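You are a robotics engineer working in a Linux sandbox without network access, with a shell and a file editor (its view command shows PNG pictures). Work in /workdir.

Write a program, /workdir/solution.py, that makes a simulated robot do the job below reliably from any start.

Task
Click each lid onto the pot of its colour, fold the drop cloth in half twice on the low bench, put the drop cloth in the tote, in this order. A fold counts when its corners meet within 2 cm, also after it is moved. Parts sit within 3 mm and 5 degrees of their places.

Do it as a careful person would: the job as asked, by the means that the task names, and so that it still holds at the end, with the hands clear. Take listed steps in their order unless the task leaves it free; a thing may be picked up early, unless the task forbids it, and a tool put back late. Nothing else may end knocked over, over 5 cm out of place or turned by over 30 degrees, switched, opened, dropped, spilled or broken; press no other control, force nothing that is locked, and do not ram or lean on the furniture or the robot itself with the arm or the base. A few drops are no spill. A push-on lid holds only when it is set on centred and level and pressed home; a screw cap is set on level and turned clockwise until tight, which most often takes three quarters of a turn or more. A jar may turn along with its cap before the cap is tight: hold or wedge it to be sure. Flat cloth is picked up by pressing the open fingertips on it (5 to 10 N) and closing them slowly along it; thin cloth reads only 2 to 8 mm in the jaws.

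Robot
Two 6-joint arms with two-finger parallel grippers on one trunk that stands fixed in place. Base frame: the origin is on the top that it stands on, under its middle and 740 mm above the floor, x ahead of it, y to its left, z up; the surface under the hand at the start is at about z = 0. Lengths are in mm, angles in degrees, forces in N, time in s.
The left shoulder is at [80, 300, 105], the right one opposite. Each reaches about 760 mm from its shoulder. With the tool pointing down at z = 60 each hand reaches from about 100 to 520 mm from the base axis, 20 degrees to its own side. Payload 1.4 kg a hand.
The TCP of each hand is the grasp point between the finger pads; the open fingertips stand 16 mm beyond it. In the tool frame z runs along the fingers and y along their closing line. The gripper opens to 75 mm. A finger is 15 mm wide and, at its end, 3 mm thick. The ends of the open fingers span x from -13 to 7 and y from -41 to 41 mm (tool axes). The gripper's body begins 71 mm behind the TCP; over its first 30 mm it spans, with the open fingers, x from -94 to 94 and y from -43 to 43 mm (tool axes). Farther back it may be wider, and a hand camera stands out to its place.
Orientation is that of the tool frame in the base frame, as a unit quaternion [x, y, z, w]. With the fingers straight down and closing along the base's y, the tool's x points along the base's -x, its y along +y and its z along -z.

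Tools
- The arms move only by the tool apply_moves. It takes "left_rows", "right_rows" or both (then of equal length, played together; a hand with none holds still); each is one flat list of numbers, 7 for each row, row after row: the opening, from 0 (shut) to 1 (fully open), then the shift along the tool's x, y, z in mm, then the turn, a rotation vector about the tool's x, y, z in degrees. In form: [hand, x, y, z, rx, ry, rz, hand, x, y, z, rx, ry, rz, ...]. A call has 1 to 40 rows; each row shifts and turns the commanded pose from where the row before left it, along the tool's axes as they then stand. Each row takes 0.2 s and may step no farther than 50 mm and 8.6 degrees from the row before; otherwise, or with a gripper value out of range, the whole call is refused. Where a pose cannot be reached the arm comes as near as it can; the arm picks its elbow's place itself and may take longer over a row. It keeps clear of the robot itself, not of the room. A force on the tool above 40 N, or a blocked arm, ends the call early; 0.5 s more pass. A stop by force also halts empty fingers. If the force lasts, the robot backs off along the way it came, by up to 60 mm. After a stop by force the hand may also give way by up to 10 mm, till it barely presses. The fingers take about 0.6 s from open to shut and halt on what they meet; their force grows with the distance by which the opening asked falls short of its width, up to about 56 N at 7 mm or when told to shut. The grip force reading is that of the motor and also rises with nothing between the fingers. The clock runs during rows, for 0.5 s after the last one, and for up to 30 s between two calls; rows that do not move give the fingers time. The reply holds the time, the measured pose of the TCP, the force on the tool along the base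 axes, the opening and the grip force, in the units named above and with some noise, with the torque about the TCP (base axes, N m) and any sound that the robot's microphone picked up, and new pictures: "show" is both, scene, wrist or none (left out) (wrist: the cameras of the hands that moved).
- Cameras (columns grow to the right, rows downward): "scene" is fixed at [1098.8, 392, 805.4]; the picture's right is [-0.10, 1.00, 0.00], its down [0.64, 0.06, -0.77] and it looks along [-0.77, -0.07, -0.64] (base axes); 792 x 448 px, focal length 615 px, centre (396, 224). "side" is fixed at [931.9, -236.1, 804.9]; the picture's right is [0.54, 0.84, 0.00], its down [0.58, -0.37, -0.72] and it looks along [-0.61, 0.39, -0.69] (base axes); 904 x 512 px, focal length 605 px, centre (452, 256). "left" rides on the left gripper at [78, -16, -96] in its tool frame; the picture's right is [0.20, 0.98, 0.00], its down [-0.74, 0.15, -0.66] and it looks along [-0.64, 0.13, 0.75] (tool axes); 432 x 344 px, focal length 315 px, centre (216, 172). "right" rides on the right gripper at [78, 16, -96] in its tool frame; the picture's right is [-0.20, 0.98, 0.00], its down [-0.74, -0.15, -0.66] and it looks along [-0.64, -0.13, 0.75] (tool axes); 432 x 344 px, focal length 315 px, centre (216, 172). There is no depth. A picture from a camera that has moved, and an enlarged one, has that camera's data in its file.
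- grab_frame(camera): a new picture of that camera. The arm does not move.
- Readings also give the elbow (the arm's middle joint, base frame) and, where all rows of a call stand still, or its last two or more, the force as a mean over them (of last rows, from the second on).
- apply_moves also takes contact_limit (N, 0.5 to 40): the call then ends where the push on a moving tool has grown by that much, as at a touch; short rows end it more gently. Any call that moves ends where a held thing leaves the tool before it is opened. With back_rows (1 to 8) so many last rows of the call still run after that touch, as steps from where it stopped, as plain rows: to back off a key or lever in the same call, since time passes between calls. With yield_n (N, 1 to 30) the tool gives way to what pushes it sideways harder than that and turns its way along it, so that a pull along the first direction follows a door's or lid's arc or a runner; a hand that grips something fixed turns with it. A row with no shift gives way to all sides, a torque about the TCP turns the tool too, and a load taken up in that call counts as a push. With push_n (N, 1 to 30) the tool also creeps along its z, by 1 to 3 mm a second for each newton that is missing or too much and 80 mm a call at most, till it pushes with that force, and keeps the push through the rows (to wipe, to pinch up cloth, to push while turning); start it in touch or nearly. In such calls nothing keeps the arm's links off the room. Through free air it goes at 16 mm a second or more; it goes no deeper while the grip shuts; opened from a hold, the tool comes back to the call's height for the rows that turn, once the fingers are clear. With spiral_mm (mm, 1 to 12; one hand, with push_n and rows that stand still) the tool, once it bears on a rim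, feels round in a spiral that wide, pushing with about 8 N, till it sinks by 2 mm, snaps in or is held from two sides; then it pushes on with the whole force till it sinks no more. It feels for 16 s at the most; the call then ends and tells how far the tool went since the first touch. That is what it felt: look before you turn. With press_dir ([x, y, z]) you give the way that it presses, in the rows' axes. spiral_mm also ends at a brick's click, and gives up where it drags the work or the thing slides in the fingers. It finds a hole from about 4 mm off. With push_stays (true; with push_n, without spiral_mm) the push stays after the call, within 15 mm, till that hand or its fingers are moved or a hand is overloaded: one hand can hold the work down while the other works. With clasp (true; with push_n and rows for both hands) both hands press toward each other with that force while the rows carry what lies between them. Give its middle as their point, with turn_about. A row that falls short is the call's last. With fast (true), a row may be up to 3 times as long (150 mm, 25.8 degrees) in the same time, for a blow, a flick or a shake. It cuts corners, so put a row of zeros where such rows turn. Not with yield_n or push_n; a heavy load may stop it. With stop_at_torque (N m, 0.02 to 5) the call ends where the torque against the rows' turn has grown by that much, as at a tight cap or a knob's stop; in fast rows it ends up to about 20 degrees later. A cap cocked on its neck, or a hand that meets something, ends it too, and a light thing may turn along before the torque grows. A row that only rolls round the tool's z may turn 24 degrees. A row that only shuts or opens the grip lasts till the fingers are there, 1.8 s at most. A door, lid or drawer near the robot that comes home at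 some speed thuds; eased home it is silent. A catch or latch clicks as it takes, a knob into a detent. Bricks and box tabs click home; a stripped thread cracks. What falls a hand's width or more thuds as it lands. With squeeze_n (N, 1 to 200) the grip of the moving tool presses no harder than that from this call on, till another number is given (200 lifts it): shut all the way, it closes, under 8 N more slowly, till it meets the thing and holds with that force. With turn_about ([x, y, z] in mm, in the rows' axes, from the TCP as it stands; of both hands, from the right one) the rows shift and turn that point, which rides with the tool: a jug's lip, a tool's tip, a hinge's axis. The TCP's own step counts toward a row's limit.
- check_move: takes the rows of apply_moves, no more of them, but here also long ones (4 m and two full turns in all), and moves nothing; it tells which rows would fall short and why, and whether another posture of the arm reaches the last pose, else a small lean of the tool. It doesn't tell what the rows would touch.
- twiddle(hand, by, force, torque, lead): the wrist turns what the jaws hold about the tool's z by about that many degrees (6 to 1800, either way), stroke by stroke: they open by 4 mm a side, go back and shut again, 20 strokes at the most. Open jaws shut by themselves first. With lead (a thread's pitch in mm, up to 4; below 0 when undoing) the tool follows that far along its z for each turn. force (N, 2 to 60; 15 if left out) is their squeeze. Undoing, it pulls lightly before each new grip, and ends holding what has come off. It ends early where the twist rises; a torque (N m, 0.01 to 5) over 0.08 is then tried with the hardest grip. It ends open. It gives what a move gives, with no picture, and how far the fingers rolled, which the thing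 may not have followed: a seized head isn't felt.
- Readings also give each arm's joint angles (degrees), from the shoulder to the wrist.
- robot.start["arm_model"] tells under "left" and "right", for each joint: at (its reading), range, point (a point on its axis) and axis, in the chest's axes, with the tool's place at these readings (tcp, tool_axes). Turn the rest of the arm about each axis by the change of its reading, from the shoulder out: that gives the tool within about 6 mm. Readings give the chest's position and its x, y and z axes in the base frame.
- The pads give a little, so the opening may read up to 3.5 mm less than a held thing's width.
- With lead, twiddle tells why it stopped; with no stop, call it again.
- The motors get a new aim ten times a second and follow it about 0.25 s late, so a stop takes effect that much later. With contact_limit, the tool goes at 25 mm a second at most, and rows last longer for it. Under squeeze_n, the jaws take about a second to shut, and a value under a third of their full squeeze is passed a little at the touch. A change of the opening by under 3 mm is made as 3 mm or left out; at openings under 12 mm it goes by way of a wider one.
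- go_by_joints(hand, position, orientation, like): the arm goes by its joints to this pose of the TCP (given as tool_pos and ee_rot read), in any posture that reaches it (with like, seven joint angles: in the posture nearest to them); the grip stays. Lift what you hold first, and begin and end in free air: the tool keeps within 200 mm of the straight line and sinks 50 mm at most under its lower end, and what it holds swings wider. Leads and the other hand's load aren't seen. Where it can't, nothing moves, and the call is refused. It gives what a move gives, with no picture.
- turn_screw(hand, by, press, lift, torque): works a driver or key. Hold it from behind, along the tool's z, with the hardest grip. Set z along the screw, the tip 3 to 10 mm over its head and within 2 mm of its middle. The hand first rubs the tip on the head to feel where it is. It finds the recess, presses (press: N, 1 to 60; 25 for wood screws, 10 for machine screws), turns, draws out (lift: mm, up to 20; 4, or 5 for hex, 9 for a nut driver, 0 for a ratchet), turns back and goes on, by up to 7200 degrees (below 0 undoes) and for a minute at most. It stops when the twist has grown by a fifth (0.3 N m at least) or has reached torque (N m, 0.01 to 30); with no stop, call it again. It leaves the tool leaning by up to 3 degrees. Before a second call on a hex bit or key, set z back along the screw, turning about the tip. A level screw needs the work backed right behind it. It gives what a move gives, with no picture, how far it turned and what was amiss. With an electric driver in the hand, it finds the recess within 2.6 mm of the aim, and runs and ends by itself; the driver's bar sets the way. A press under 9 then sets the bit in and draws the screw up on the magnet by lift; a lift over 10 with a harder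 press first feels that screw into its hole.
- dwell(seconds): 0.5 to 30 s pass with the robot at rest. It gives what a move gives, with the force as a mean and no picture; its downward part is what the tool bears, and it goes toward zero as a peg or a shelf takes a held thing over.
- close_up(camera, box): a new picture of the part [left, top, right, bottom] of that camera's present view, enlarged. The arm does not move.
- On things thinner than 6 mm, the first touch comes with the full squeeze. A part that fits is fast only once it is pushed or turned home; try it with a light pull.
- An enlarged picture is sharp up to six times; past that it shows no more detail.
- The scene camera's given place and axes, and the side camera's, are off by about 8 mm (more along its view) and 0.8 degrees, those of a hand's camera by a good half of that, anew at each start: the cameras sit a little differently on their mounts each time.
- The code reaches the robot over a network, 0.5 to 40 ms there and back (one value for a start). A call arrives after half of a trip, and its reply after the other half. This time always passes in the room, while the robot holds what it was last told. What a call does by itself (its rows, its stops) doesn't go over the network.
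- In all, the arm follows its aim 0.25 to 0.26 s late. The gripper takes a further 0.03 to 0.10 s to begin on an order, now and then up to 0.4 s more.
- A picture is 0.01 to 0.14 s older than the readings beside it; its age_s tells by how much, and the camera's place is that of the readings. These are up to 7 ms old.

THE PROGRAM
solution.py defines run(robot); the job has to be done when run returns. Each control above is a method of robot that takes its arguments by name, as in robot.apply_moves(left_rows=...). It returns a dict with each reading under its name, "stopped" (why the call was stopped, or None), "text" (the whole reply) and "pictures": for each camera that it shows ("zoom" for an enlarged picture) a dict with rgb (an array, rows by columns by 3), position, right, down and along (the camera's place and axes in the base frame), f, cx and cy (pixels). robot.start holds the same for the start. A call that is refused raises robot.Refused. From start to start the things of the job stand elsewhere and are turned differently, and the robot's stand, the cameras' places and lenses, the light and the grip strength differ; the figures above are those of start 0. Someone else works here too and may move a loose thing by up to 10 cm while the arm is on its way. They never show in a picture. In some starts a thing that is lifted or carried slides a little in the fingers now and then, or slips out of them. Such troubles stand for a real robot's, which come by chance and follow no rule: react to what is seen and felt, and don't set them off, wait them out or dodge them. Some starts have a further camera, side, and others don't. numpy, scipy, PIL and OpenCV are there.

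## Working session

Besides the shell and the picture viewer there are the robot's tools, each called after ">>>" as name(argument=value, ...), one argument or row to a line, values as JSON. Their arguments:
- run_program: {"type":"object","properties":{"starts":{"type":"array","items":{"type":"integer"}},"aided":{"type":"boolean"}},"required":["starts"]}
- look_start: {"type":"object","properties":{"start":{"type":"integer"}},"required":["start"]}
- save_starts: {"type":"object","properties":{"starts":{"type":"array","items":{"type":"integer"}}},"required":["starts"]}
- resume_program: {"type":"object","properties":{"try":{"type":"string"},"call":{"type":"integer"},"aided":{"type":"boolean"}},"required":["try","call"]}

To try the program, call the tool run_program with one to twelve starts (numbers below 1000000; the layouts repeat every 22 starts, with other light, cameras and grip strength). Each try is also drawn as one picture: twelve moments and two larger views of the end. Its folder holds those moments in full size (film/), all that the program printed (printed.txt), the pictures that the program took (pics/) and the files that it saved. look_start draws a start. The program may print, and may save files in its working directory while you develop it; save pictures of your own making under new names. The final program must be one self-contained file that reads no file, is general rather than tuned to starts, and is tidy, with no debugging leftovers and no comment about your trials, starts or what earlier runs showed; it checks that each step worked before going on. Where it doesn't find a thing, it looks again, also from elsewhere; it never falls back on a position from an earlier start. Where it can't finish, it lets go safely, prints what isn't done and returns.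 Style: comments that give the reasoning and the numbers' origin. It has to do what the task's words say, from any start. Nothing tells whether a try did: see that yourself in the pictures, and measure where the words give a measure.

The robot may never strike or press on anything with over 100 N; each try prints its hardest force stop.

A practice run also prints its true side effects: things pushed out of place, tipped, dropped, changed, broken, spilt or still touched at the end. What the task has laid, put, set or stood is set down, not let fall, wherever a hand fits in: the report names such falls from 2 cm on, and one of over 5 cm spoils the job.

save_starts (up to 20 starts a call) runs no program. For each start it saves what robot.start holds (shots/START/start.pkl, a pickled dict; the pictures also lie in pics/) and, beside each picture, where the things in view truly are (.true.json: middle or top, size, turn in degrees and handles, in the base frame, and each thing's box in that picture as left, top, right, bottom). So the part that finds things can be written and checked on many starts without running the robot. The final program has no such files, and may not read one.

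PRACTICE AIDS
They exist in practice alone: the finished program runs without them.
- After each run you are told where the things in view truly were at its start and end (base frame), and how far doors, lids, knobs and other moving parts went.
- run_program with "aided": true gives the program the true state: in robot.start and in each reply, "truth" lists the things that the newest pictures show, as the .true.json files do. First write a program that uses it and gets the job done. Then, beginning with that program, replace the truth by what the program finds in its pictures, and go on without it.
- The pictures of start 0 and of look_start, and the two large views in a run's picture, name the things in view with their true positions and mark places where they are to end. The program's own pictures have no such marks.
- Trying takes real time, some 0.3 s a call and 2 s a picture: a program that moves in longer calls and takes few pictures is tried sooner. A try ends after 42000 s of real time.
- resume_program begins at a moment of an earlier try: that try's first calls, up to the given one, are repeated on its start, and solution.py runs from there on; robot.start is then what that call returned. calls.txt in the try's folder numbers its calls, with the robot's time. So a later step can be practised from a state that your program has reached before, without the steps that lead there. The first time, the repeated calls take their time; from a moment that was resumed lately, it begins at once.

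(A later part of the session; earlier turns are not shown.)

```bash
cd /workdir/dev; V=1 timeout 550 python3 mock.py 084_start6 2>&1 | tail -32 | cut -c1-190; timeout 500 python3 mock.py 084_start0 084_start1 084_start3 084_start7 084_start10 084_start12 084_start13 084_start14 079_start8 2>&1 | tail -30
```

```text
stack 0.0018726919698247896 Corner([538. -10.] in -125 angle 90 straight 0.00 hems [0. 0.]) expected [552.  25.   1.]
pinch left Corner([552.  25.] in -125 angle 90 straight 1.00 hems [3. 3.]) yaw -50.00000000000001 lean 29.99999999999999
pressed [-23.  16. -37.] [0. 0. 0.] level -5.960106523016676
shut [-1.  1.  0.] 1.5 0.0
turn (array([524.,  51., 190.]), array([327.,  16., 190.]), 0.25) gap 40.423000303467916 [array([36., 42., 48.]), array([18., 18., 24.])]
turn (array([537., -18., 115.]), array([340., -53., 115.]), 0.55) gap 32.9047407828011 [array([42.]), array([30.])]
turn (array([545., -68.,  62.]), array([ 348., -102.,   62.]), 0.85) gap 26.10533632137465 [array([36.]), array([30.])]
stack 0.05679225310922053 Corner([ 589. -121.] in 145 angle 90 straight 0.00 hems [-0. -0.]) expected [ 585. -162.    1.]
stack 0.04741357664253438 Corner([ 382. -243.] in 46 angle 90 straight 0.00 hems [-0. -0.]) expected [ 343. -205.    1.]
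turn (array([550., -97.,  38.]), array([ 353., -132.,   38.]), 1) gap 34.87564345379229 [array([36.]), array([24.])]
stack 0.10052612881457552 Corner([ 542. -120.] in 147 angle 90 straight 0.00 hems [-0. -0.]) expected [ 585. -162.    1.]
stack 0.03534872432825742 Corner([ 354. -172.] in 55 angle 90 straight 0.00 hems [ 0. -0.]) expected [ 343. -205.    1.]
turn (array([ 554., -117.,   28.]), array([ 357., -152.,   28.]), 1) gap 37.32347711092592 [array([36.]), array([36.])]
stack 0.023188521829954983 Corner([ 543. -140.] in 142 angle 90 straight 0.00 hems [-0.  0.]) expected [ 585. -162.    1.]
stack 0.0476838347936595 Corner([ 358. -195.] in 57 angle 90 straight 0.00 hems [-0. -0.]) expected [ 343. -205.    1.]
turn (array([ 564., -138.,   15.]), array([ 357., -185.,   15.]), 1) gap 37.59064965728503 [array([42.]), array([30.])]
placed left [-0.  0.  0.] yaw off -88.29444497222337 level -41.606643409890026
placed right [-0. -0.  0.] yaw off -86.33703916063023 level 16.198555318274007
carry {'left': array([ 564., -138.,   57.]), 'right': array([ 357., -185.,   57.])} gap 32.17287798111879 clear [26, 44]
carry {'right': array([ 368., -169.,   20.])} gap 14.082491593847365 clear [52]
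carry {'right': array([ 351., -193.,    4.])} gap 15.827468867648136 clear [39]
pat right [ -4.  12. -12.] [0. 0. 0.]
carry {'right': array([ 350., -195.,   46.])} gap 35.42853166533028 clear [39]
slide [380. -65. -12.] [0. 0. 0.]
slide [272. -13. -12.] [0. 0. 0.]
slide [290. -22.  60.] [0. 0. 0.]
TROUBLE the cloth lies out of the left hand's reach 
084_start6 ["the cloth is not folded and stowed: the cloth lies out of the left hand's reach"] clock 638 cpu 24
carry {'right': array([ 410., -288.,   50.])} gap 439.5024553919739 clear [79]
carry {'right': array([ 410., -288.,  110.])} gap 442.92967648978674 clear [78]
carry {'left': array([250.,  92.,  50.])} gap 269.0695198324186 clear [19]
carry {'left': array([250.,  92., 110.])} gap 268.65911775085084 clear [56]
TROUBLE the cloth's tail is not to be had 
TROUBLE the cloth's tail is not to be had 
TROUBLE the cloth's tail is not to be had 
TROUBLE the cloth's tail is not to be had 
084_start0 ["the cloth is not folded and stowed: the cloth's tail is not to be had"] clock 424 cpu 27
084_start1 [] clock 673 cpu 27
084_start3 [] clock 649 cpu 24
TROUBLE the cloth's tail is not to be had 
TROUBLE the cloth's tail is not to be had 
TROUBLE the cloth's tail is not to be had 
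TROUBLE the cloth's tail is not to be had 
084_start7 ["the cloth is not folded and stowed: the cloth's tail is not to be had"] clock 462 cpu 32
084_start10 [] clock 659 cpu 26
084_start12 [] clock 653 cpu 24
084_start13 [] clock 674 cpu 24
084_start14 [] clock 668 cpu 25
079_start8 [] clock 846 cpu 23
```

```bash
cd /workdir && cat > /tmp/e7.py <<'E'
from sub import *
J='j_stow.py'
between(J,'    def draw_in(','    def plan_stow','''    def strain_of_stow(self, arm, lower):
        """The leading corner may lie 20 mm farther out, or 10 mm nearer the tote, than it seems."""
        corner, pinch, _ = self.plan_stow(lower)
        return self.strain_at_bench(arm, pinch.place(corner) + 20 * unit(corner.place - arm.base),
                                    corner.inward + np.pi, 20, opening=pinch.opening, alone=True
                                    )[0][0] + shortfall(self.room(corner.place), 45, 20) / 3

    def draw_in(self, lower, taker):
        """The near hand presses on the cloth and slides it to where the taker reaches it."""
        def shifted(shift):
            return {arm: Corner(corner.place + shift, corner.inward) for arm, corner in lower.items()}

        arm, (frame, width) = self.near, self.frame_of(lower)
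        outline = frame(*grid(np.array([0, -WIDTH / 2]), np.array([0, width])))
        shift = min((length * way for length in (50, 85, 120) for way in RING[::3]), key=lambda shift: (
            self.strain_of_stow(taker, shifted(shift)) + norm(shift) / 25
            + shortfall(self.room(outline + shift), 30, -np.inf).sum() / 3))
        place = outline.mean(0) + 55 * unit(shift)  # ahead of the middle, so that it does not turn
        tool = self.plan_touch(arm, place, heading(place - arm.base), opening=40)
        self.set_jaws({arm: 40})
        self.among(self.drapes(35), lambda: self.travel(arm, arm.for_tip(place + 42 * UP, tool)))
        # The arm gives 3 mm to the newton, so this presses with about 6 N and lags by 25 mm.
        for stop in (-12 * UP, shift + 25 * unit(shift) - 12 * UP, shift + 60 * UP):
            self.straight(arm, place + stop - tool @ TIP, tool, speed=60, rest=1)
            note('slide', shift, arm.tip, self.reply[arm.name + '_force'])
        self.among(self.drapes(50), lambda: self.park(outline + shift, [arm]))
        return shifted(shift)

''')
between(J,'''        corner, pinch, stops = self.plan_stow(lower)
        # The corner may''','''        corner = self.take_stack(''','''        if self.strain_of_stow(arm, lower) > 22:
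            lower = self.draw_in(lower, arm)
        corner, pinch, stops = self.plan_stow(lower)
''')
E
PYTHONPATH=. python3 /tmp/e7.py && python3 build.py exp/util.py && cd dev && V=1 timeout 550 python3 mock.py 084_start6 2>&1 | tail -22 | cut -c1-190; V=1 python3 mock.py 084_start0 | grep -v stack | head -30 | cut -c1-200
```

```text
stack 0.0045120359937775014 Corner([401.  42.] in -129 angle 90 straight 0.00 hems [-0. -0.]) expected [435.  10.   1.]
pinch left Corner([435.  10.] in -125 angle 90 straight 1.00 hems [3. 3.]) yaw 34.99999999999996 lean 25.000000000000004
pressed [-13.   7. -24.] [0. 0. 0.] level 4.45393932391033
shut [-1.  1.  0.] 1.5 0.0
carry {'left': array([396., -42.,  31.])} gap 123.58271830616673 clear [40]
behind 0.0 of 0
clear 42.08886183431985
clear 30.983471072778066
clear 19.02709768288464
clear 30.302537418619885
clear 24.883800488392293
clear 20.15549689740965
rim 88 []
rim 88 []
carry {'left': array([607., 290.,  71.])} gap 435.0944308372542 clear [16]
carry {'left': array([577., 290., 130.])} gap 427.3432158046036 clear [17]
rim 100 []
084_start6 [] clock 671 cpu 24
carry {'right': array([ 350., -268.,   50.])} gap 427.6025303506551 clear [63]
carry {'right': array([ 350., -268.,  110.])} gap 438.4466255933555 clear [78]
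carry {'left': array([250.,  92.,  50.])} gap 175.72004094243613 clear [46]
carry {'left': array([250.,  92., 110.])} gap 175.7692656124864 clear [45]
frame [250. 167.   0.] -14.999999999999998 cost 37.91195268609361
corners left [282. 275.   1.] [Corner([282. 275.] in 0 angle 90 straight 1.00 hems [3. 3.])]
close [Corner([282. 275.] in 0 angle 90 straight 1.00 hems [3. 3.])]
pinch left Corner([282. 275.] in 0 angle 90 straight 1.00 hems [3. 3.]) yaw 90.0 lean 10.000000000000012
pressed [-13.   2.  -9.] [0. 0. 0.] level 2.0987964739540463
shut [-3.  0.  0.] 1.5 0.1
frame [210. 147.   0.] 59.99999999999999 cost 8.738412563734594
carry {'left': array([175.,  86., 570.])} gap 285.136749088779 clear [14]
shake left [65, 42]
carry {'left': array([175.,  86., 562.])} gap 339.1506720481651 clear [87]
carry {'left': array([330., 355., 352.])} gap 339.15056699257525 clear [39]
tail [210. 147.   0.] Corner([70.  7.] in 60 angle 90 straight 1.00 hems [3. 3.]) ahead -191.24355653006634 length 582.494635168428
no approach Corner([70.  7.] in 60 angle 90 straight 1.00 hems [3. 3.]) the cloth lies out of the right hand's reach
frame [210. 147.   0.] 45.0 cost 9.267891518902179
carry {'left': array([161.,  97., 570.])} gap 324.8905919630642 clear [45]
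shake left [109, 42]
carry {'left': array([161.,  97., 602.])} gap 324.8861120117419 clear [86]
carry {'left': array([380., 317., 392.])} gap 331.210638364861 clear [76]
tail [210. 147.   0.] Corner([70.  7.] in 45 angle 90 straight 1.00 hems [3. 3.]) ahead -197.9898987324333 length 582.494635168428
no approach Corner([70.  7.] in 45 angle 90 straight 1.00 hems [3. 3.]) the cloth lies out of the right hand's reach
frame [210. 147.   0.] 45.0 cost 9.267891518902179
carry {'left': array([161.,  97., 570.])} gap 324.878102201984 clear [70]
shake left [109, 42]
carry {'left': array([161.,  97., 602.])} gap 324.8733611558469 clear [86]
carry {'left': array([380., 317., 392.])} gap 331.2109642271906 clear [76]
tail [210. 147.   0.] Corner([70.  7.] in 45 angle 90 straight 1.00 hems [3. 3.]) ahead -197.9898987324333 length 582.494635168428
no approach Corner([70.  7.] in 45 angle 90 straight 1.00 hems [3. 3.]) the cloth lies out of the right hand's reach
TROUBLE the cloth's tail is not to be had 
frame [250. 167.   0.] -14.999999999999998 cost 37.91195268609361
frame [210. 147.   0.] 59.99999999999999 cost 8.738412563734594
```

```bash
cd /workdir; sh cl.sh 1150
```

```text
(no output)
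```

>>> run_program(
  starts=[0,1,3,6,7,10,12,13,14,19,15,5],
  aided=true,
)

```text
start 0: the program ran to its end; ended at 1189 s after 708 calls; force stops 0; side effects: none; picture: runs/085_start0/film.png
truly, at the start (base frame, mm): pot lid middle [405.0, -89.0, 19.0], turned 90.0 degrees; pot lid middle [483.0, -112.0, 19.0], turned 87.0 degrees; pot lid middle [245.0, -89.0, 19.0], turned 90.0 degrees; pot lid middle [325.0, -89.0, 19.0], turned 90.0 degrees; drop cloth middle [383.0, 276.0, 29.0], its own corners [[292.0, 377.0, 1.0], [366.0, 292.0, 1.0], [316.0, 182.0, 6.0], [492.0, 251.0, 2.0]], 16% lying open; low bench top [200.0, 330.0, 0.0], turned 90.0 degrees; tote top [348.0, 734.0, 4.0], turned 92.0 degrees; paint pot board middle [365.0, -35.0, 9.0], turned 90.0 degrees; paint pot strip middle [365.0, 1.0, 33.0], turned 90.0 degrees
truly, at the end (base frame, mm): pot lid middle [400.0, -83.0, 19.0], turned 98.0 degrees; pot lid middle [483.0, -112.0, 19.0], turned 86.0 degrees; pot lid middle [245.0, -89.0, 19.0], turned 90.0 degrees; pot lid middle [325.0, -89.0, 19.0], turned 90.0 degrees; drop cloth middle [415.0, 106.0, 19.0], its own corners [[510.0, -166.0, 30.0], [303.0, 52.0, 13.0], [487.0, 407.0, 1.0], [256.0, 148.0, 1.0]], 44% lying open; low bench top [200.0, 330.0, 0.0], turned 90.0 degrees; tote top [348.0, 734.0, 4.0], turned 92.0 degrees; tote middle [348.0, 734.0, 30.0], turned 92.0 degrees; paint pot strip middle [365.0, 1.0, 33.0], turned 90.0 degrees; paint pot board middle [365.0, -35.0, 9.0], turned 90.0 degrees
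saved lids after own call 39
saved short after own call 209
saved short after own call 413
saved short after own call 520
['the cloth is not folded and stowed: no corner of the cloth lies flat']

start 1: the program ran to its end; ended at 751 s after 490 calls; force stops 0; side effects: none; picture: runs/085_start1/film.png
truly, at the start (base frame, mm): pot lid middle [505.0, -539.0, 19.0], turned 90.0 degrees; pot lid middle [585.0, -539.0, 19.0], turned 90.0 degrees; pot lid middle [345.0, -539.0, 19.0], turned 90.0 degrees; pot lid middle [425.0, -539.0, 19.0], turned 90.0 degrees; drop cloth middle [443.0, -222.0, 27.0], its own corners [[358.0, -126.0, 1.0], [416.0, -224.0, 1.0], [367.0, -324.0, 6.0], [522.0, -225.0, 1.0]], 15% lying open; low bench top [300.0, -120.0, 0.0], turned 90.0 degrees; tote top [486.0, 257.0, 4.0], turned 76.0 degrees; tote middle [486.0, 257.0, 30.0], turned 76.0 degrees; paint pot board middle [465.0, -485.0, 9.0], turned 90.0 degrees; paint pot strip middle [465.0, -449.0, 33.0], turned 90.0 degrees
truly, at the end (base frame, mm): pot lid middle [505.0, -539.0, 19.0], turned 90.0 degrees; pot lid middle [585.0, -539.0, 19.0], turned 90.0 degrees; pot lid middle [345.0, -539.0, 19.0], turned 90.0 degrees; pot lid middle [425.0, -539.0, 19.0], turned 90.0 degrees; drop cloth middle [507.0, 247.0, 9.0], its own corners [[397.0, 167.0, 28.0], [397.0, 175.0, 12.0], [383.0, 171.0, 18.0], [498.0, 263.0, 13.0]], 25% lying open; low bench top [300.0, -120.0, 0.0], turned 90.0 degrees; tote top [483.0, 263.0, 4.0], turned 74.0 degrees; paint pot strip middle [465.0, -449.0, 33.0], turned 90.0 degrees; paint pot board middle [465.0, -485.0, 9.0], turned 90.0 degrees; tote middle [483.0, 263.0, 30.0], turned 74.0 degrees
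saved lids after own call 47
saved short after own call 284
saved nipped after own call 332
saved once after own call 372
saved twice after own call 442
[]

start 3: the program ran to its end; ended at 1446 s after 963 calls; force stops 0; side effects: none; picture: runs/085_start3/film.png
truly, at the start (base frame, mm): pot lid middle [405.0, -189.0, 19.0], turned 90.0 degrees; pot lid middle [518.0, -195.0, 19.0], turned 2.0 degrees; pot lid middle [245.0, -189.0, 19.0], turned 90.0 degrees; pot lid middle [325.0, -189.0, 19.0], turned 90.0 degrees; drop cloth middle [356.0, 240.0, 28.0], its own corners [[283.0, 351.0, 3.0], [321.0, 251.0, 1.0], [266.0, 138.0, 6.0], [431.0, 228.0, 33.0]], 15% lying open; low bench top [200.0, 230.0, 0.0], turned 90.0 degrees; tote top [373.0, 594.0, 4.0], turned 106.0 degrees; paint pot board middle [365.0, -135.0, 9.0], turned 90.0 degrees; paint pot strip middle [365.0, -99.0, 33.0], turned 90.0 degrees; tote middle [373.0, 594.0, 30.0], turned 106.0 degrees
truly, at the end (base frame, mm): pot lid middle [405.0, -189.0, 19.0], turned 90.0 degrees; pot lid middle [521.0, -209.0, 14.0], turned 10.0 degrees; pot lid middle [245.0, -189.0, 19.0], turned 90.0 degrees; pot lid middle [325.0, -189.0, 19.0], turned 90.0 degrees; drop cloth middle [439.0, 528.0, 24.0], its own corners [[305.0, 636.0, 5.0], [365.0, 395.0, 11.0], [355.0, 365.0, 1.0], [322.0, 626.0, 7.0]], 32% lying open; low bench top [200.0, 230.0, 0.0], turned 90.0 degrees; tote top [373.0, 594.0, 4.0], turned 106.0 degrees; tote middle [373.0, 594.0, 30.0], turned 106.0 degrees; paint pot board middle [365.0, -135.0, 9.0], turned 90.0 degrees; paint pot strip middle [365.0, -99.0, 33.0], turned 90.0 degrees
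saved lids after own call 49
saved short after own call 242
saved nipped after own call 287
saved once after own call 325
saved short after own call 664
saved nipped after own call 772
saved once after own call 814
saved twice after own call 886
["the cloth hangs over the tote's rim"]

start 6: the program ran to its end; ended at 1217 s after 765 calls; force stops 0; side effects: none; picture: runs/085_start6/film.png
truly, at the start (base frame, mm): pot lid middle [505.0, -539.0, 19.0], turned 90.0 degrees; pot lid middle [585.0, -539.0, 19.0], turned 90.0 degrees; pot lid middle [345.0, -539.0, 19.0], turned 90.0 degrees; pot lid middle [425.0, -539.0, 19.0], turned 90.0 degrees; drop cloth middle [420.0, -156.0, 30.0], its own corners [[355.0, -50.0, 1.0], [401.0, -169.0, 1.0], [360.0, -283.0, 15.0], [526.0, -175.0, 61.0]], 15% lying open; low bench top [300.0, -120.0, 0.0], turned 90.0 degrees; tote top [498.0, 195.0, 4.0], turned 97.0 degrees; tote middle [498.0, 195.0, 30.0], turned 97.0 degrees; paint pot board middle [465.0, -485.0, 9.0], turned 90.0 degrees; paint pot strip middle [465.0, -449.0, 33.0], turned 90.0 degrees
truly, at the end (base frame, mm): pot lid middle [505.0, -539.0, 19.0], turned 90.0 degrees; pot lid middle [585.0, -539.0, 19.0], turned 90.0 degrees; pot lid middle [345.0, -539.0, 19.0], turned 90.0 degrees; pot lid middle [425.0, -539.0, 19.0], turned 90.0 degrees; drop cloth middle [484.0, -124.0, 16.0], its own corners [[573.0, -264.0, 1.0], [589.0, -277.0, 17.0], [428.0, -28.0, 2.0], [398.0, -110.0, 11.0]], 25% lying open; low bench top [300.0, -120.0, 0.0], turned 90.0 degrees; tote top [498.0, 195.0, 4.0], turned 97.0 degrees; paint pot strip middle [465.0, -449.0, 33.0], turned 90.0 degrees; paint pot board middle [465.0,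 -485.0, 9.0], turned 90.0 degrees; tote middle [498.0, 195.0, 30.0], turned 97.0 degrees
truly, parts that move: small spray bottle trigger turns from 0 (shut) to 20 (open) degrees: -0 at the start, -0 to -0 on the way, -0 at the end
saved lids after own call 48
['the cloth is not folded and stowed: no corner of the cloth lies flat']

start 7: the program ran to its end; ended at 1126 s after 724 calls; force stops 0; side effects: none; picture: runs/085_start7/film.png
truly, at the start (base frame, mm): pot lid middle [405.0, -139.0, 19.0], turned 90.0 degrees; pot lid middle [519.0, -159.0, 15.0], turned -30.0 degrees; pot lid middle [248.0, -174.0, 17.0], turned -144.0 degrees; pot lid middle [325.0, -139.0, 19.0], turned 90.0 degrees; drop cloth middle [302.0, 259.0, 26.0], its own corners [[233.0, 386.0, 1.0], [267.0, 266.0, 1.0], [195.0, 134.0, 38.0], [399.0, 224.0, 1.0]], 21% lying open; low bench top [200.0, 280.0, 0.0], turned 90.0 degrees; tote top [346.0, 700.0, 4.0], turned 80.0 degrees; paint pot board middle [365.0, -85.0, 9.0], turned 90.0 degrees; paint pot strip middle [365.0, -49.0, 33.0], turned 90.0 degrees; tote middle [346.0, 700.0, 30.0], turned 80.0 degrees
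truly, at the end (base frame, mm): pot lid middle [405.0, -139.0, 19.0], turned 90.0 degrees; pot lid middle [519.0, -159.0, 14.0], turned -30.0 degrees; pot lid middle [248.0, -174.0, 17.0], turned -143.0 degrees; pot lid middle [325.0, -139.0, 19.0], turned 90.0 degrees; drop cloth middle [423.0, 681.0, 44.0], its own corners [[298.0, 665.0, 68.0], [290.0, 681.0, 65.0], [298.0, 704.0, 56.0], [305.0, 685.0, 79.0]], 17% lying open; low bench top [200.0, 280.0, 0.0], turned 90.0 degrees; tote top [358.0, 796.0, 4.0], turned 94.0 degrees; paint pot board middle [365.0, -85.0, 9.0], turned 90.0 degrees; paint pot strip middle [365.0, -49.0, 33.0], turned 90.0 degrees; tote middle [358.0, 796.0, 30.0], turned 94.0 degrees
saved lids after own call 48
saved short after own call 516
saved nipped after own call 564
saved once after own call 602
saved twice after own call 671
["the cloth hangs over the tote's rim"]

start 10: the program ran to its end; ended at 1521 s after 922 calls; force stops 0; side effects: none; picture: runs/085_start10/film.png
truly, at the start (base frame, mm): pot lid middle [505.0, -539.0, 19.0], turned 90.0 degrees; pot lid middle [598.0, -558.0, 19.0], turned -138.0 degrees; pot lid middle [345.0, -539.0, 19.0], turned 90.0 degrees; pot lid middle [425.0, -539.0, 19.0], turned 90.0 degrees; drop cloth middle [420.0, -204.0, 27.0], its own corners [[354.0, -80.0, 1.0], [416.0, -183.0, 1.0], [342.0, -304.0, 12.0], [529.0, -221.0, 1.0]], 18% lying open; low bench top [300.0, -120.0, 0.0], turned 90.0 degrees; tote top [480.0, 238.0, 4.0], turned 87.0 degrees; tote middle [480.0, 238.0, 30.0], turned 87.0 degrees; paint pot board middle [465.0, -485.0, 9.0], turned 90.0 degrees; paint pot strip middle [465.0, -449.0, 33.0], turned 90.0 degrees; inlay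 leaflet middle [384.0, 355.0, -232.0], turned 90.0 degrees; wax pad middle [-280.0, -520.0, 175.0]; small spray bottle middle [-240.0, -700.0, 272.0], turned -90.0 degrees
truly, at the end (base frame, mm): pot lid middle [505.0, -539.0, 19.0], turned 90.0 degrees; pot lid middle [598.0, -558.0, 19.0], turned -138.0 degrees; pot lid middle [345.0, -539.0, 19.0], turned 90.0 degrees; pot lid middle [425.0, -539.0, 19.0], turned 90.0 degrees; drop cloth middle [417.0, -113.0, 2.0], its own corners [[374.0, -319.0, 6.0], [256.0, 3.0, 5.0], [247.0, 7.0, 1.0], [374.0, -317.0, 4.0]], 51% lying open; low bench top [300.0, -120.0, 0.0], turned 90.0 degrees; tote top [481.0, 252.0, 4.0], turned 87.0 degrees; tote middle [481.0, 252.0, 30.0], turned 87.0 degrees
truly, parts that move: small spray bottle trigger turns from 0 (shut) to 20 (open) degrees: -0 at the start, -0 to -0 on the way, -0 at the end
saved lids after own call 46
saved short after own call 520
saved nipped after own call 608
saved short after own call 819
saved nipped after own call 865
saved once after own call 901
["the cloth is not folded and stowed: the cloth lies out of the left hand's reach"]

start 12: the program ran to its end; ended at 1277 s after 830 calls; force stops 0; side effects: none; picture: runs/085_start12/film.png
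truly, at the start (base frame, mm): pot lid middle [455.0, -189.0, 19.0], turned 90.0 degrees; pot lid middle [535.0, -189.0, 19.0], turned 90.0 degrees; pot lid middle [299.0, -173.0, 19.0], turned 7.0 degrees; pot lid middle [375.0, -189.0, 19.0], turned 90.0 degrees; drop cloth middle [375.0, 181.0, 33.0], its own corners [[307.0, 289.0, 1.0], [373.0, 190.0, 1.0], [319.0, 65.0, 5.0], [405.0, 191.0, 61.0]], 16% lying open; tote top [399.0, 645.0, 4.0], turned 72.0 degrees; paint pot board middle [415.0, -135.0, 9.0], turned 90.0 degrees; paint pot strip middle [415.0, -99.0, 33.0], turned 90.0 degrees; tote middle [399.0, 645.0, 30.0], turned 72.0 degrees; globe bulb middle [365.0, 185.0, -320.0], turned 90.0 degrees
truly, at the end (base frame, mm): pot lid middle [455.0, -189.0, 19.0], turned 90.0 degrees; pot lid middle [535.0, -189.0, 19.0], turned 90.0 degrees; pot lid middle [299.0, -173.0, 19.0], turned 7.0 degrees; pot lid middle [375.0, -189.0, 19.0], turned 90.0 degrees; drop cloth middle [474.0, 624.0, 20.0], its own corners [[366.0, 669.0, 6.0], [361.0, 687.0, 5.0], [356.0, 666.0, 12.0], [356.0, 656.0, 5.0]], 17% lying open; low bench top [250.0, 230.0, 0.0], turned 90.0 degrees; tote top [405.0, 666.0, 4.0], turned 74.0 degrees; tote middle [405.0, 666.0, 30.0], turned 74.0 degrees; paint pot board middle [415.0, -135.0, 9.0], turned 90.0 degrees; paint pot strip middle [415.0, -99.0, 33.0], turned 90.0 degrees
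saved lids after own call 48
saved short after own call 612
saved nipped after own call 668
saved once after own call 708
saved twice after own call 776
["the cloth hangs over the tote's rim"]

start 13: the program ran to its end; ended at 1208 s after 788 calls; force stops 0; side effects: none; picture: runs/085_start13/film.png
truly, at the start (base frame, mm): pot lid middle [435.0, -168.0, 19.0], turned -4.0 degrees; pot lid middle [526.0, -158.0, 19.0], turned -113.0 degrees; pot lid middle [280.0, -159.0, 19.0], turned -70.0 degrees; pot lid middle [361.0, -164.0, 19.0], turned 7.0 degrees; drop cloth middle [388.0, 228.0, 28.0], its own corners [[331.0, 364.0, 1.0], [370.0, 240.0, 1.0], [302.0, 141.0, 24.0], [496.0, 209.0, 1.0]], 16% lying open; low bench top [250.0, 280.0, 0.0], turned 90.0 degrees; tote top [460.0, 671.0, 4.0], turned 97.0 degrees; paint pot board middle [415.0, -85.0, 9.0], turned 90.0 degrees; paint pot strip middle [415.0, -49.0, 33.0], turned 90.0 degrees; tote middle [460.0, 671.0, 30.0], turned 97.0 degrees
truly, at the end (base frame, mm): pot lid middle [435.0, -168.0, 19.0], turned -4.0 degrees; pot lid middle [526.0, -158.0, 19.0], turned -113.0 degrees; pot lid middle [280.0, -159.0, 19.0], turned -70.0 degrees; pot lid middle [361.0, -164.0, 19.0], turned 7.0 degrees; drop cloth middle [500.0, 655.0, 13.0], its own corners [[382.0, 646.0, 5.0], [367.0, 657.0, 17.0], [370.0, 693.0, 10.0], [373.0, 679.0, 8.0]], 23% lying open; low bench top [250.0, 280.0, 0.0], turned 90.0 degrees; tote top [460.0, 671.0, 4.0], turned 97.0 degrees; paint pot board middle [415.0, -85.0, 9.0], turned 90.0 degrees; paint pot strip middle [415.0, -49.0, 33.0], turned 90.0 degrees; tote middle [460.0, 671.0, 30.0], turned 97.0 degrees
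saved lids after own call 50
saved short after own call 582
saved nipped after own call 627
saved once after own call 666
saved twice after own call 737
[]

start 14: the program ran to its end; ended at 867 s after 557 calls; force stops 0; side effects: none; picture: runs/085_start14/film.png
truly, at the start (base frame, mm): pot lid middle [505.0, -539.0, 19.0], turned 90.0 degrees; pot lid middle [606.0, -557.0, 17.0], turned -102.0 degrees; pot lid middle [336.0, -526.0, 19.0], turned 15.0 degrees; pot lid middle [433.0, -523.0, 19.0], turned -173.0 degrees; drop cloth middle [376.0, -151.0, 23.0], its own corners [[318.0, -49.0, 7.0], [354.0, -150.0, 1.0], [272.0, -235.0, 1.0], [443.0, -167.0, 43.0]], 15% lying open; low bench top [300.0, -120.0, 0.0], turned 90.0 degrees; tote top [470.0, 280.0, 4.0], turned 91.0 degrees; tote middle [470.0, 280.0, 30.0], turned 91.0 degrees; paint pot board middle [465.0, -485.0, 9.0], turned 90.0 degrees; paint pot strip middle [465.0, -449.0, 33.0], turned 90.0 degrees
truly, at the end (base frame, mm): pot lid middle [505.0, -539.0, 19.0], turned 90.0 degrees; pot lid middle [606.0, -557.0, 17.0], turned -102.0 degrees; pot lid middle [336.0, -526.0, 19.0], turned 15.0 degrees; pot lid middle [433.0, -523.0, 19.0], turned -173.0 degrees; drop cloth middle [506.0, 278.0, 12.0], its own corners [[512.0, 231.0, 36.0], [416.0, 166.0, 28.0], [416.0, 164.0, 29.0], [502.0, 269.0, 10.0]], 24% lying open; low bench top [300.0, -120.0, 0.0], turned 90.0 degrees; tote top [470.0, 280.0, 4.0], turned 91.0 degrees; tote middle [470.0, 280.0, 30.0], turned 91.0 degrees; paint pot strip middle [465.0, -449.0, 33.0], turned 90.0 degrees; paint pot board middle [465.0, -485.0, 9.0], turned 90.0 degrees
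saved lids after own call 49
saved short after own call 331
saved nipped after own call 395
saved once after own call 435
saved twice after own call 509
[]

start 19: the program ran to its end; ended at 618 s after 414 calls; force stops 0; side effects: none; picture: runs/085_start19/film.png
truly, at the start (base frame, mm): pot lid middle [409.0, -248.0, 19.0], turned 120.0 degrees; pot lid middle [485.0, -239.0, 19.0], turned 90.0 degrees; pot lid middle [245.0, -239.0, 19.0], turned 90.0 degrees; pot lid middle [320.0, -264.0, 19.0], turned -15.0 degrees; drop cloth middle [352.0, 167.0, 27.0], its own corners [[292.0, 277.0, 1.0], [335.0, 172.0, 1.0], [292.0, 75.0, 1.0], [402.0, 119.0, 53.0]], 15% lying open; low bench top [200.0, 180.0, 0.0], turned 90.0 degrees; tote top [400.0, 551.0, 4.0], turned 109.0 degrees; paint pot board middle [365.0, -185.0, 9.0], turned 90.0 degrees; paint pot strip middle [365.0, -149.0, 33.0], turned 90.0 degrees; tote middle [400.0, 551.0, 30.0], turned 109.0 degrees
truly, at the end (base frame, mm): pot lid middle [409.0, -248.0, 19.0], turned 120.0 degrees; pot lid middle [485.0, -239.0, 19.0], turned 90.0 degrees; pot lid middle [245.0, -239.0, 19.0], turned 90.0 degrees; pot lid middle [320.0, -264.0, 19.0], turned -15.0 degrees; drop cloth middle [435.0, 539.0, 10.0], its own corners [[297.0, 559.0, 5.0], [309.0, 550.0, 13.0], [292.0, 563.0, 12.0], [295.0, 562.0, 6.0]], 24% lying open; low bench top [200.0, 180.0, 0.0], turned 90.0 degrees; tote top [400.0, 551.0, 4.0], turned 109.0 degrees; paint pot board middle [365.0, -185.0, 9.0], turned 90.0 degrees; paint pot strip middle [365.0, -149.0, 33.0], turned 90.0 degrees; tote middle [400.0, 551.0, 30.0], turned 109.0 degrees
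saved lids after own call 48
saved short after own call 216
saved nipped after own call 260
saved once after own call 298
saved twice after own call 365
[]

start 15: the program ran to its end; ended at 699 s after 477 calls; force stops 0; side effects: none; picture: runs/085_start15/film.png
truly, at the start (base frame, mm): pot lid middle [405.0, -89.0, 19.0], turned 90.0 degrees; pot lid middle [485.0, -89.0, 19.0], turned 90.0 degrees; pot lid middle [227.0, -71.0, 19.0], turned 104.0 degrees; pot lid middle [307.0, -112.0, 19.0], turned -93.0 degrees; drop cloth middle [413.0, 250.0, 28.0], its own corners [[326.0, 339.0, 1.0], [392.0, 256.0, 1.0], [340.0, 167.0, 1.0], [493.0, 242.0, 14.0]], 15% lying open; low bench top [200.0, 330.0, 0.0], turned 90.0 degrees; tote top [416.0, 680.0, 4.0], turned 79.0 degrees; paint pot board middle [365.0, -35.0, 9.0], turned 90.0 degrees; paint pot strip middle [365.0, 1.0, 33.0], turned 90.0 degrees; tote middle [416.0, 680.0, 30.0], turned 79.0 degrees
truly, at the end (base frame, mm): pot lid middle [405.0, -89.0, 19.0], turned 90.0 degrees; pot lid middle [485.0, -89.0, 19.0], turned 90.0 degrees; pot lid middle [227.0, -71.0, 19.0], turned 104.0 degrees; pot lid middle [307.0, -112.0, 19.0], turned -93.0 degrees; drop cloth middle [452.0, 656.0, 13.0], its own corners [[502.0, 626.0, 7.0], [354.0, 763.0, 5.0], [360.0, 772.0, 5.0], [327.0, 697.0, 9.0]], 25% lying open; low bench top [200.0, 330.0, 0.0], turned 90.0 degrees; tote top [416.0, 680.0, 4.0], turned 79.0 degrees; tote middle [416.0, 680.0, 30.0], turned 79.0 degrees; paint pot board middle [365.0, -35.0, 9.0], turned 90.0 degrees; paint pot strip middle [365.0, 1.0, 33.0], turned 90.0 degrees
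saved lids after own call 48
saved short after own call 244
saved nipped after own call 307
saved once after own call 345
saved twice after own call 426
[]

start 5: the program ran to its end; ended at 1326 s after 833 calls; force stops 0; side effects: none; picture: runs/085_start5/film.png
truly, at the start (base frame, mm): pot lid middle [505.0, -539.0, 19.0], turned 90.0 degrees; pot lid middle [586.0, -557.0, 19.0], turned 135.0 degrees; pot lid middle [345.0, -539.0, 19.0], turned 90.0 degrees; pot lid middle [421.0, -521.0, 19.0], turned -107.0 degrees; drop cloth middle [438.0, -233.0, 30.0], its own corners [[352.0, -122.0, 1.0], [426.0, -219.0, 1.0], [387.0, -317.0, 6.0], [508.0, -224.0, 25.0]], 15% lying open; low bench top [300.0, -120.0, 0.0], turned 90.0 degrees; tote top [507.0, 243.0, 4.0], turned 88.0 degrees; tote middle [507.0, 243.0, 30.0], turned 88.0 degrees; paint pot board middle [465.0, -485.0, 9.0], turned 90.0 degrees; paint pot strip middle [465.0, -449.0, 33.0], turned 90.0 degrees
truly, at the end (base frame, mm): pot lid middle [505.0, -539.0, 19.0], turned 90.0 degrees; pot lid middle [586.0, -557.0, 19.0], turned 135.0 degrees; pot lid middle [345.0, -539.0, 19.0], turned 90.0 degrees; pot lid middle [421.0, -521.0, 19.0], turned -107.0 degrees; drop cloth middle [537.0, 242.0, 13.0], its own corners [[466.0, 130.0, 22.0], [493.0, 207.0, 9.0], [439.0, 131.0, 6.0], [483.0, 129.0, 21.0]], 23% lying open; low bench top [300.0, -120.0, 0.0], turned 90.0 degrees; tote top [507.0, 244.0, 4.0], turned 88.0 degrees; tote middle [507.0, 244.0, 30.0], turned 88.0 degrees; paint pot strip middle [465.0, -449.0, 33.0], turned 90.0 degrees; paint pot board middle [465.0, -485.0, 9.0], turned 90.0 degrees
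saved lids after own call 49
saved short after own call 310
saved nipped after own call 365
saved short after own call 580
saved nipped after own call 647
saved once after own call 691
saved twice after own call 785
[]
```

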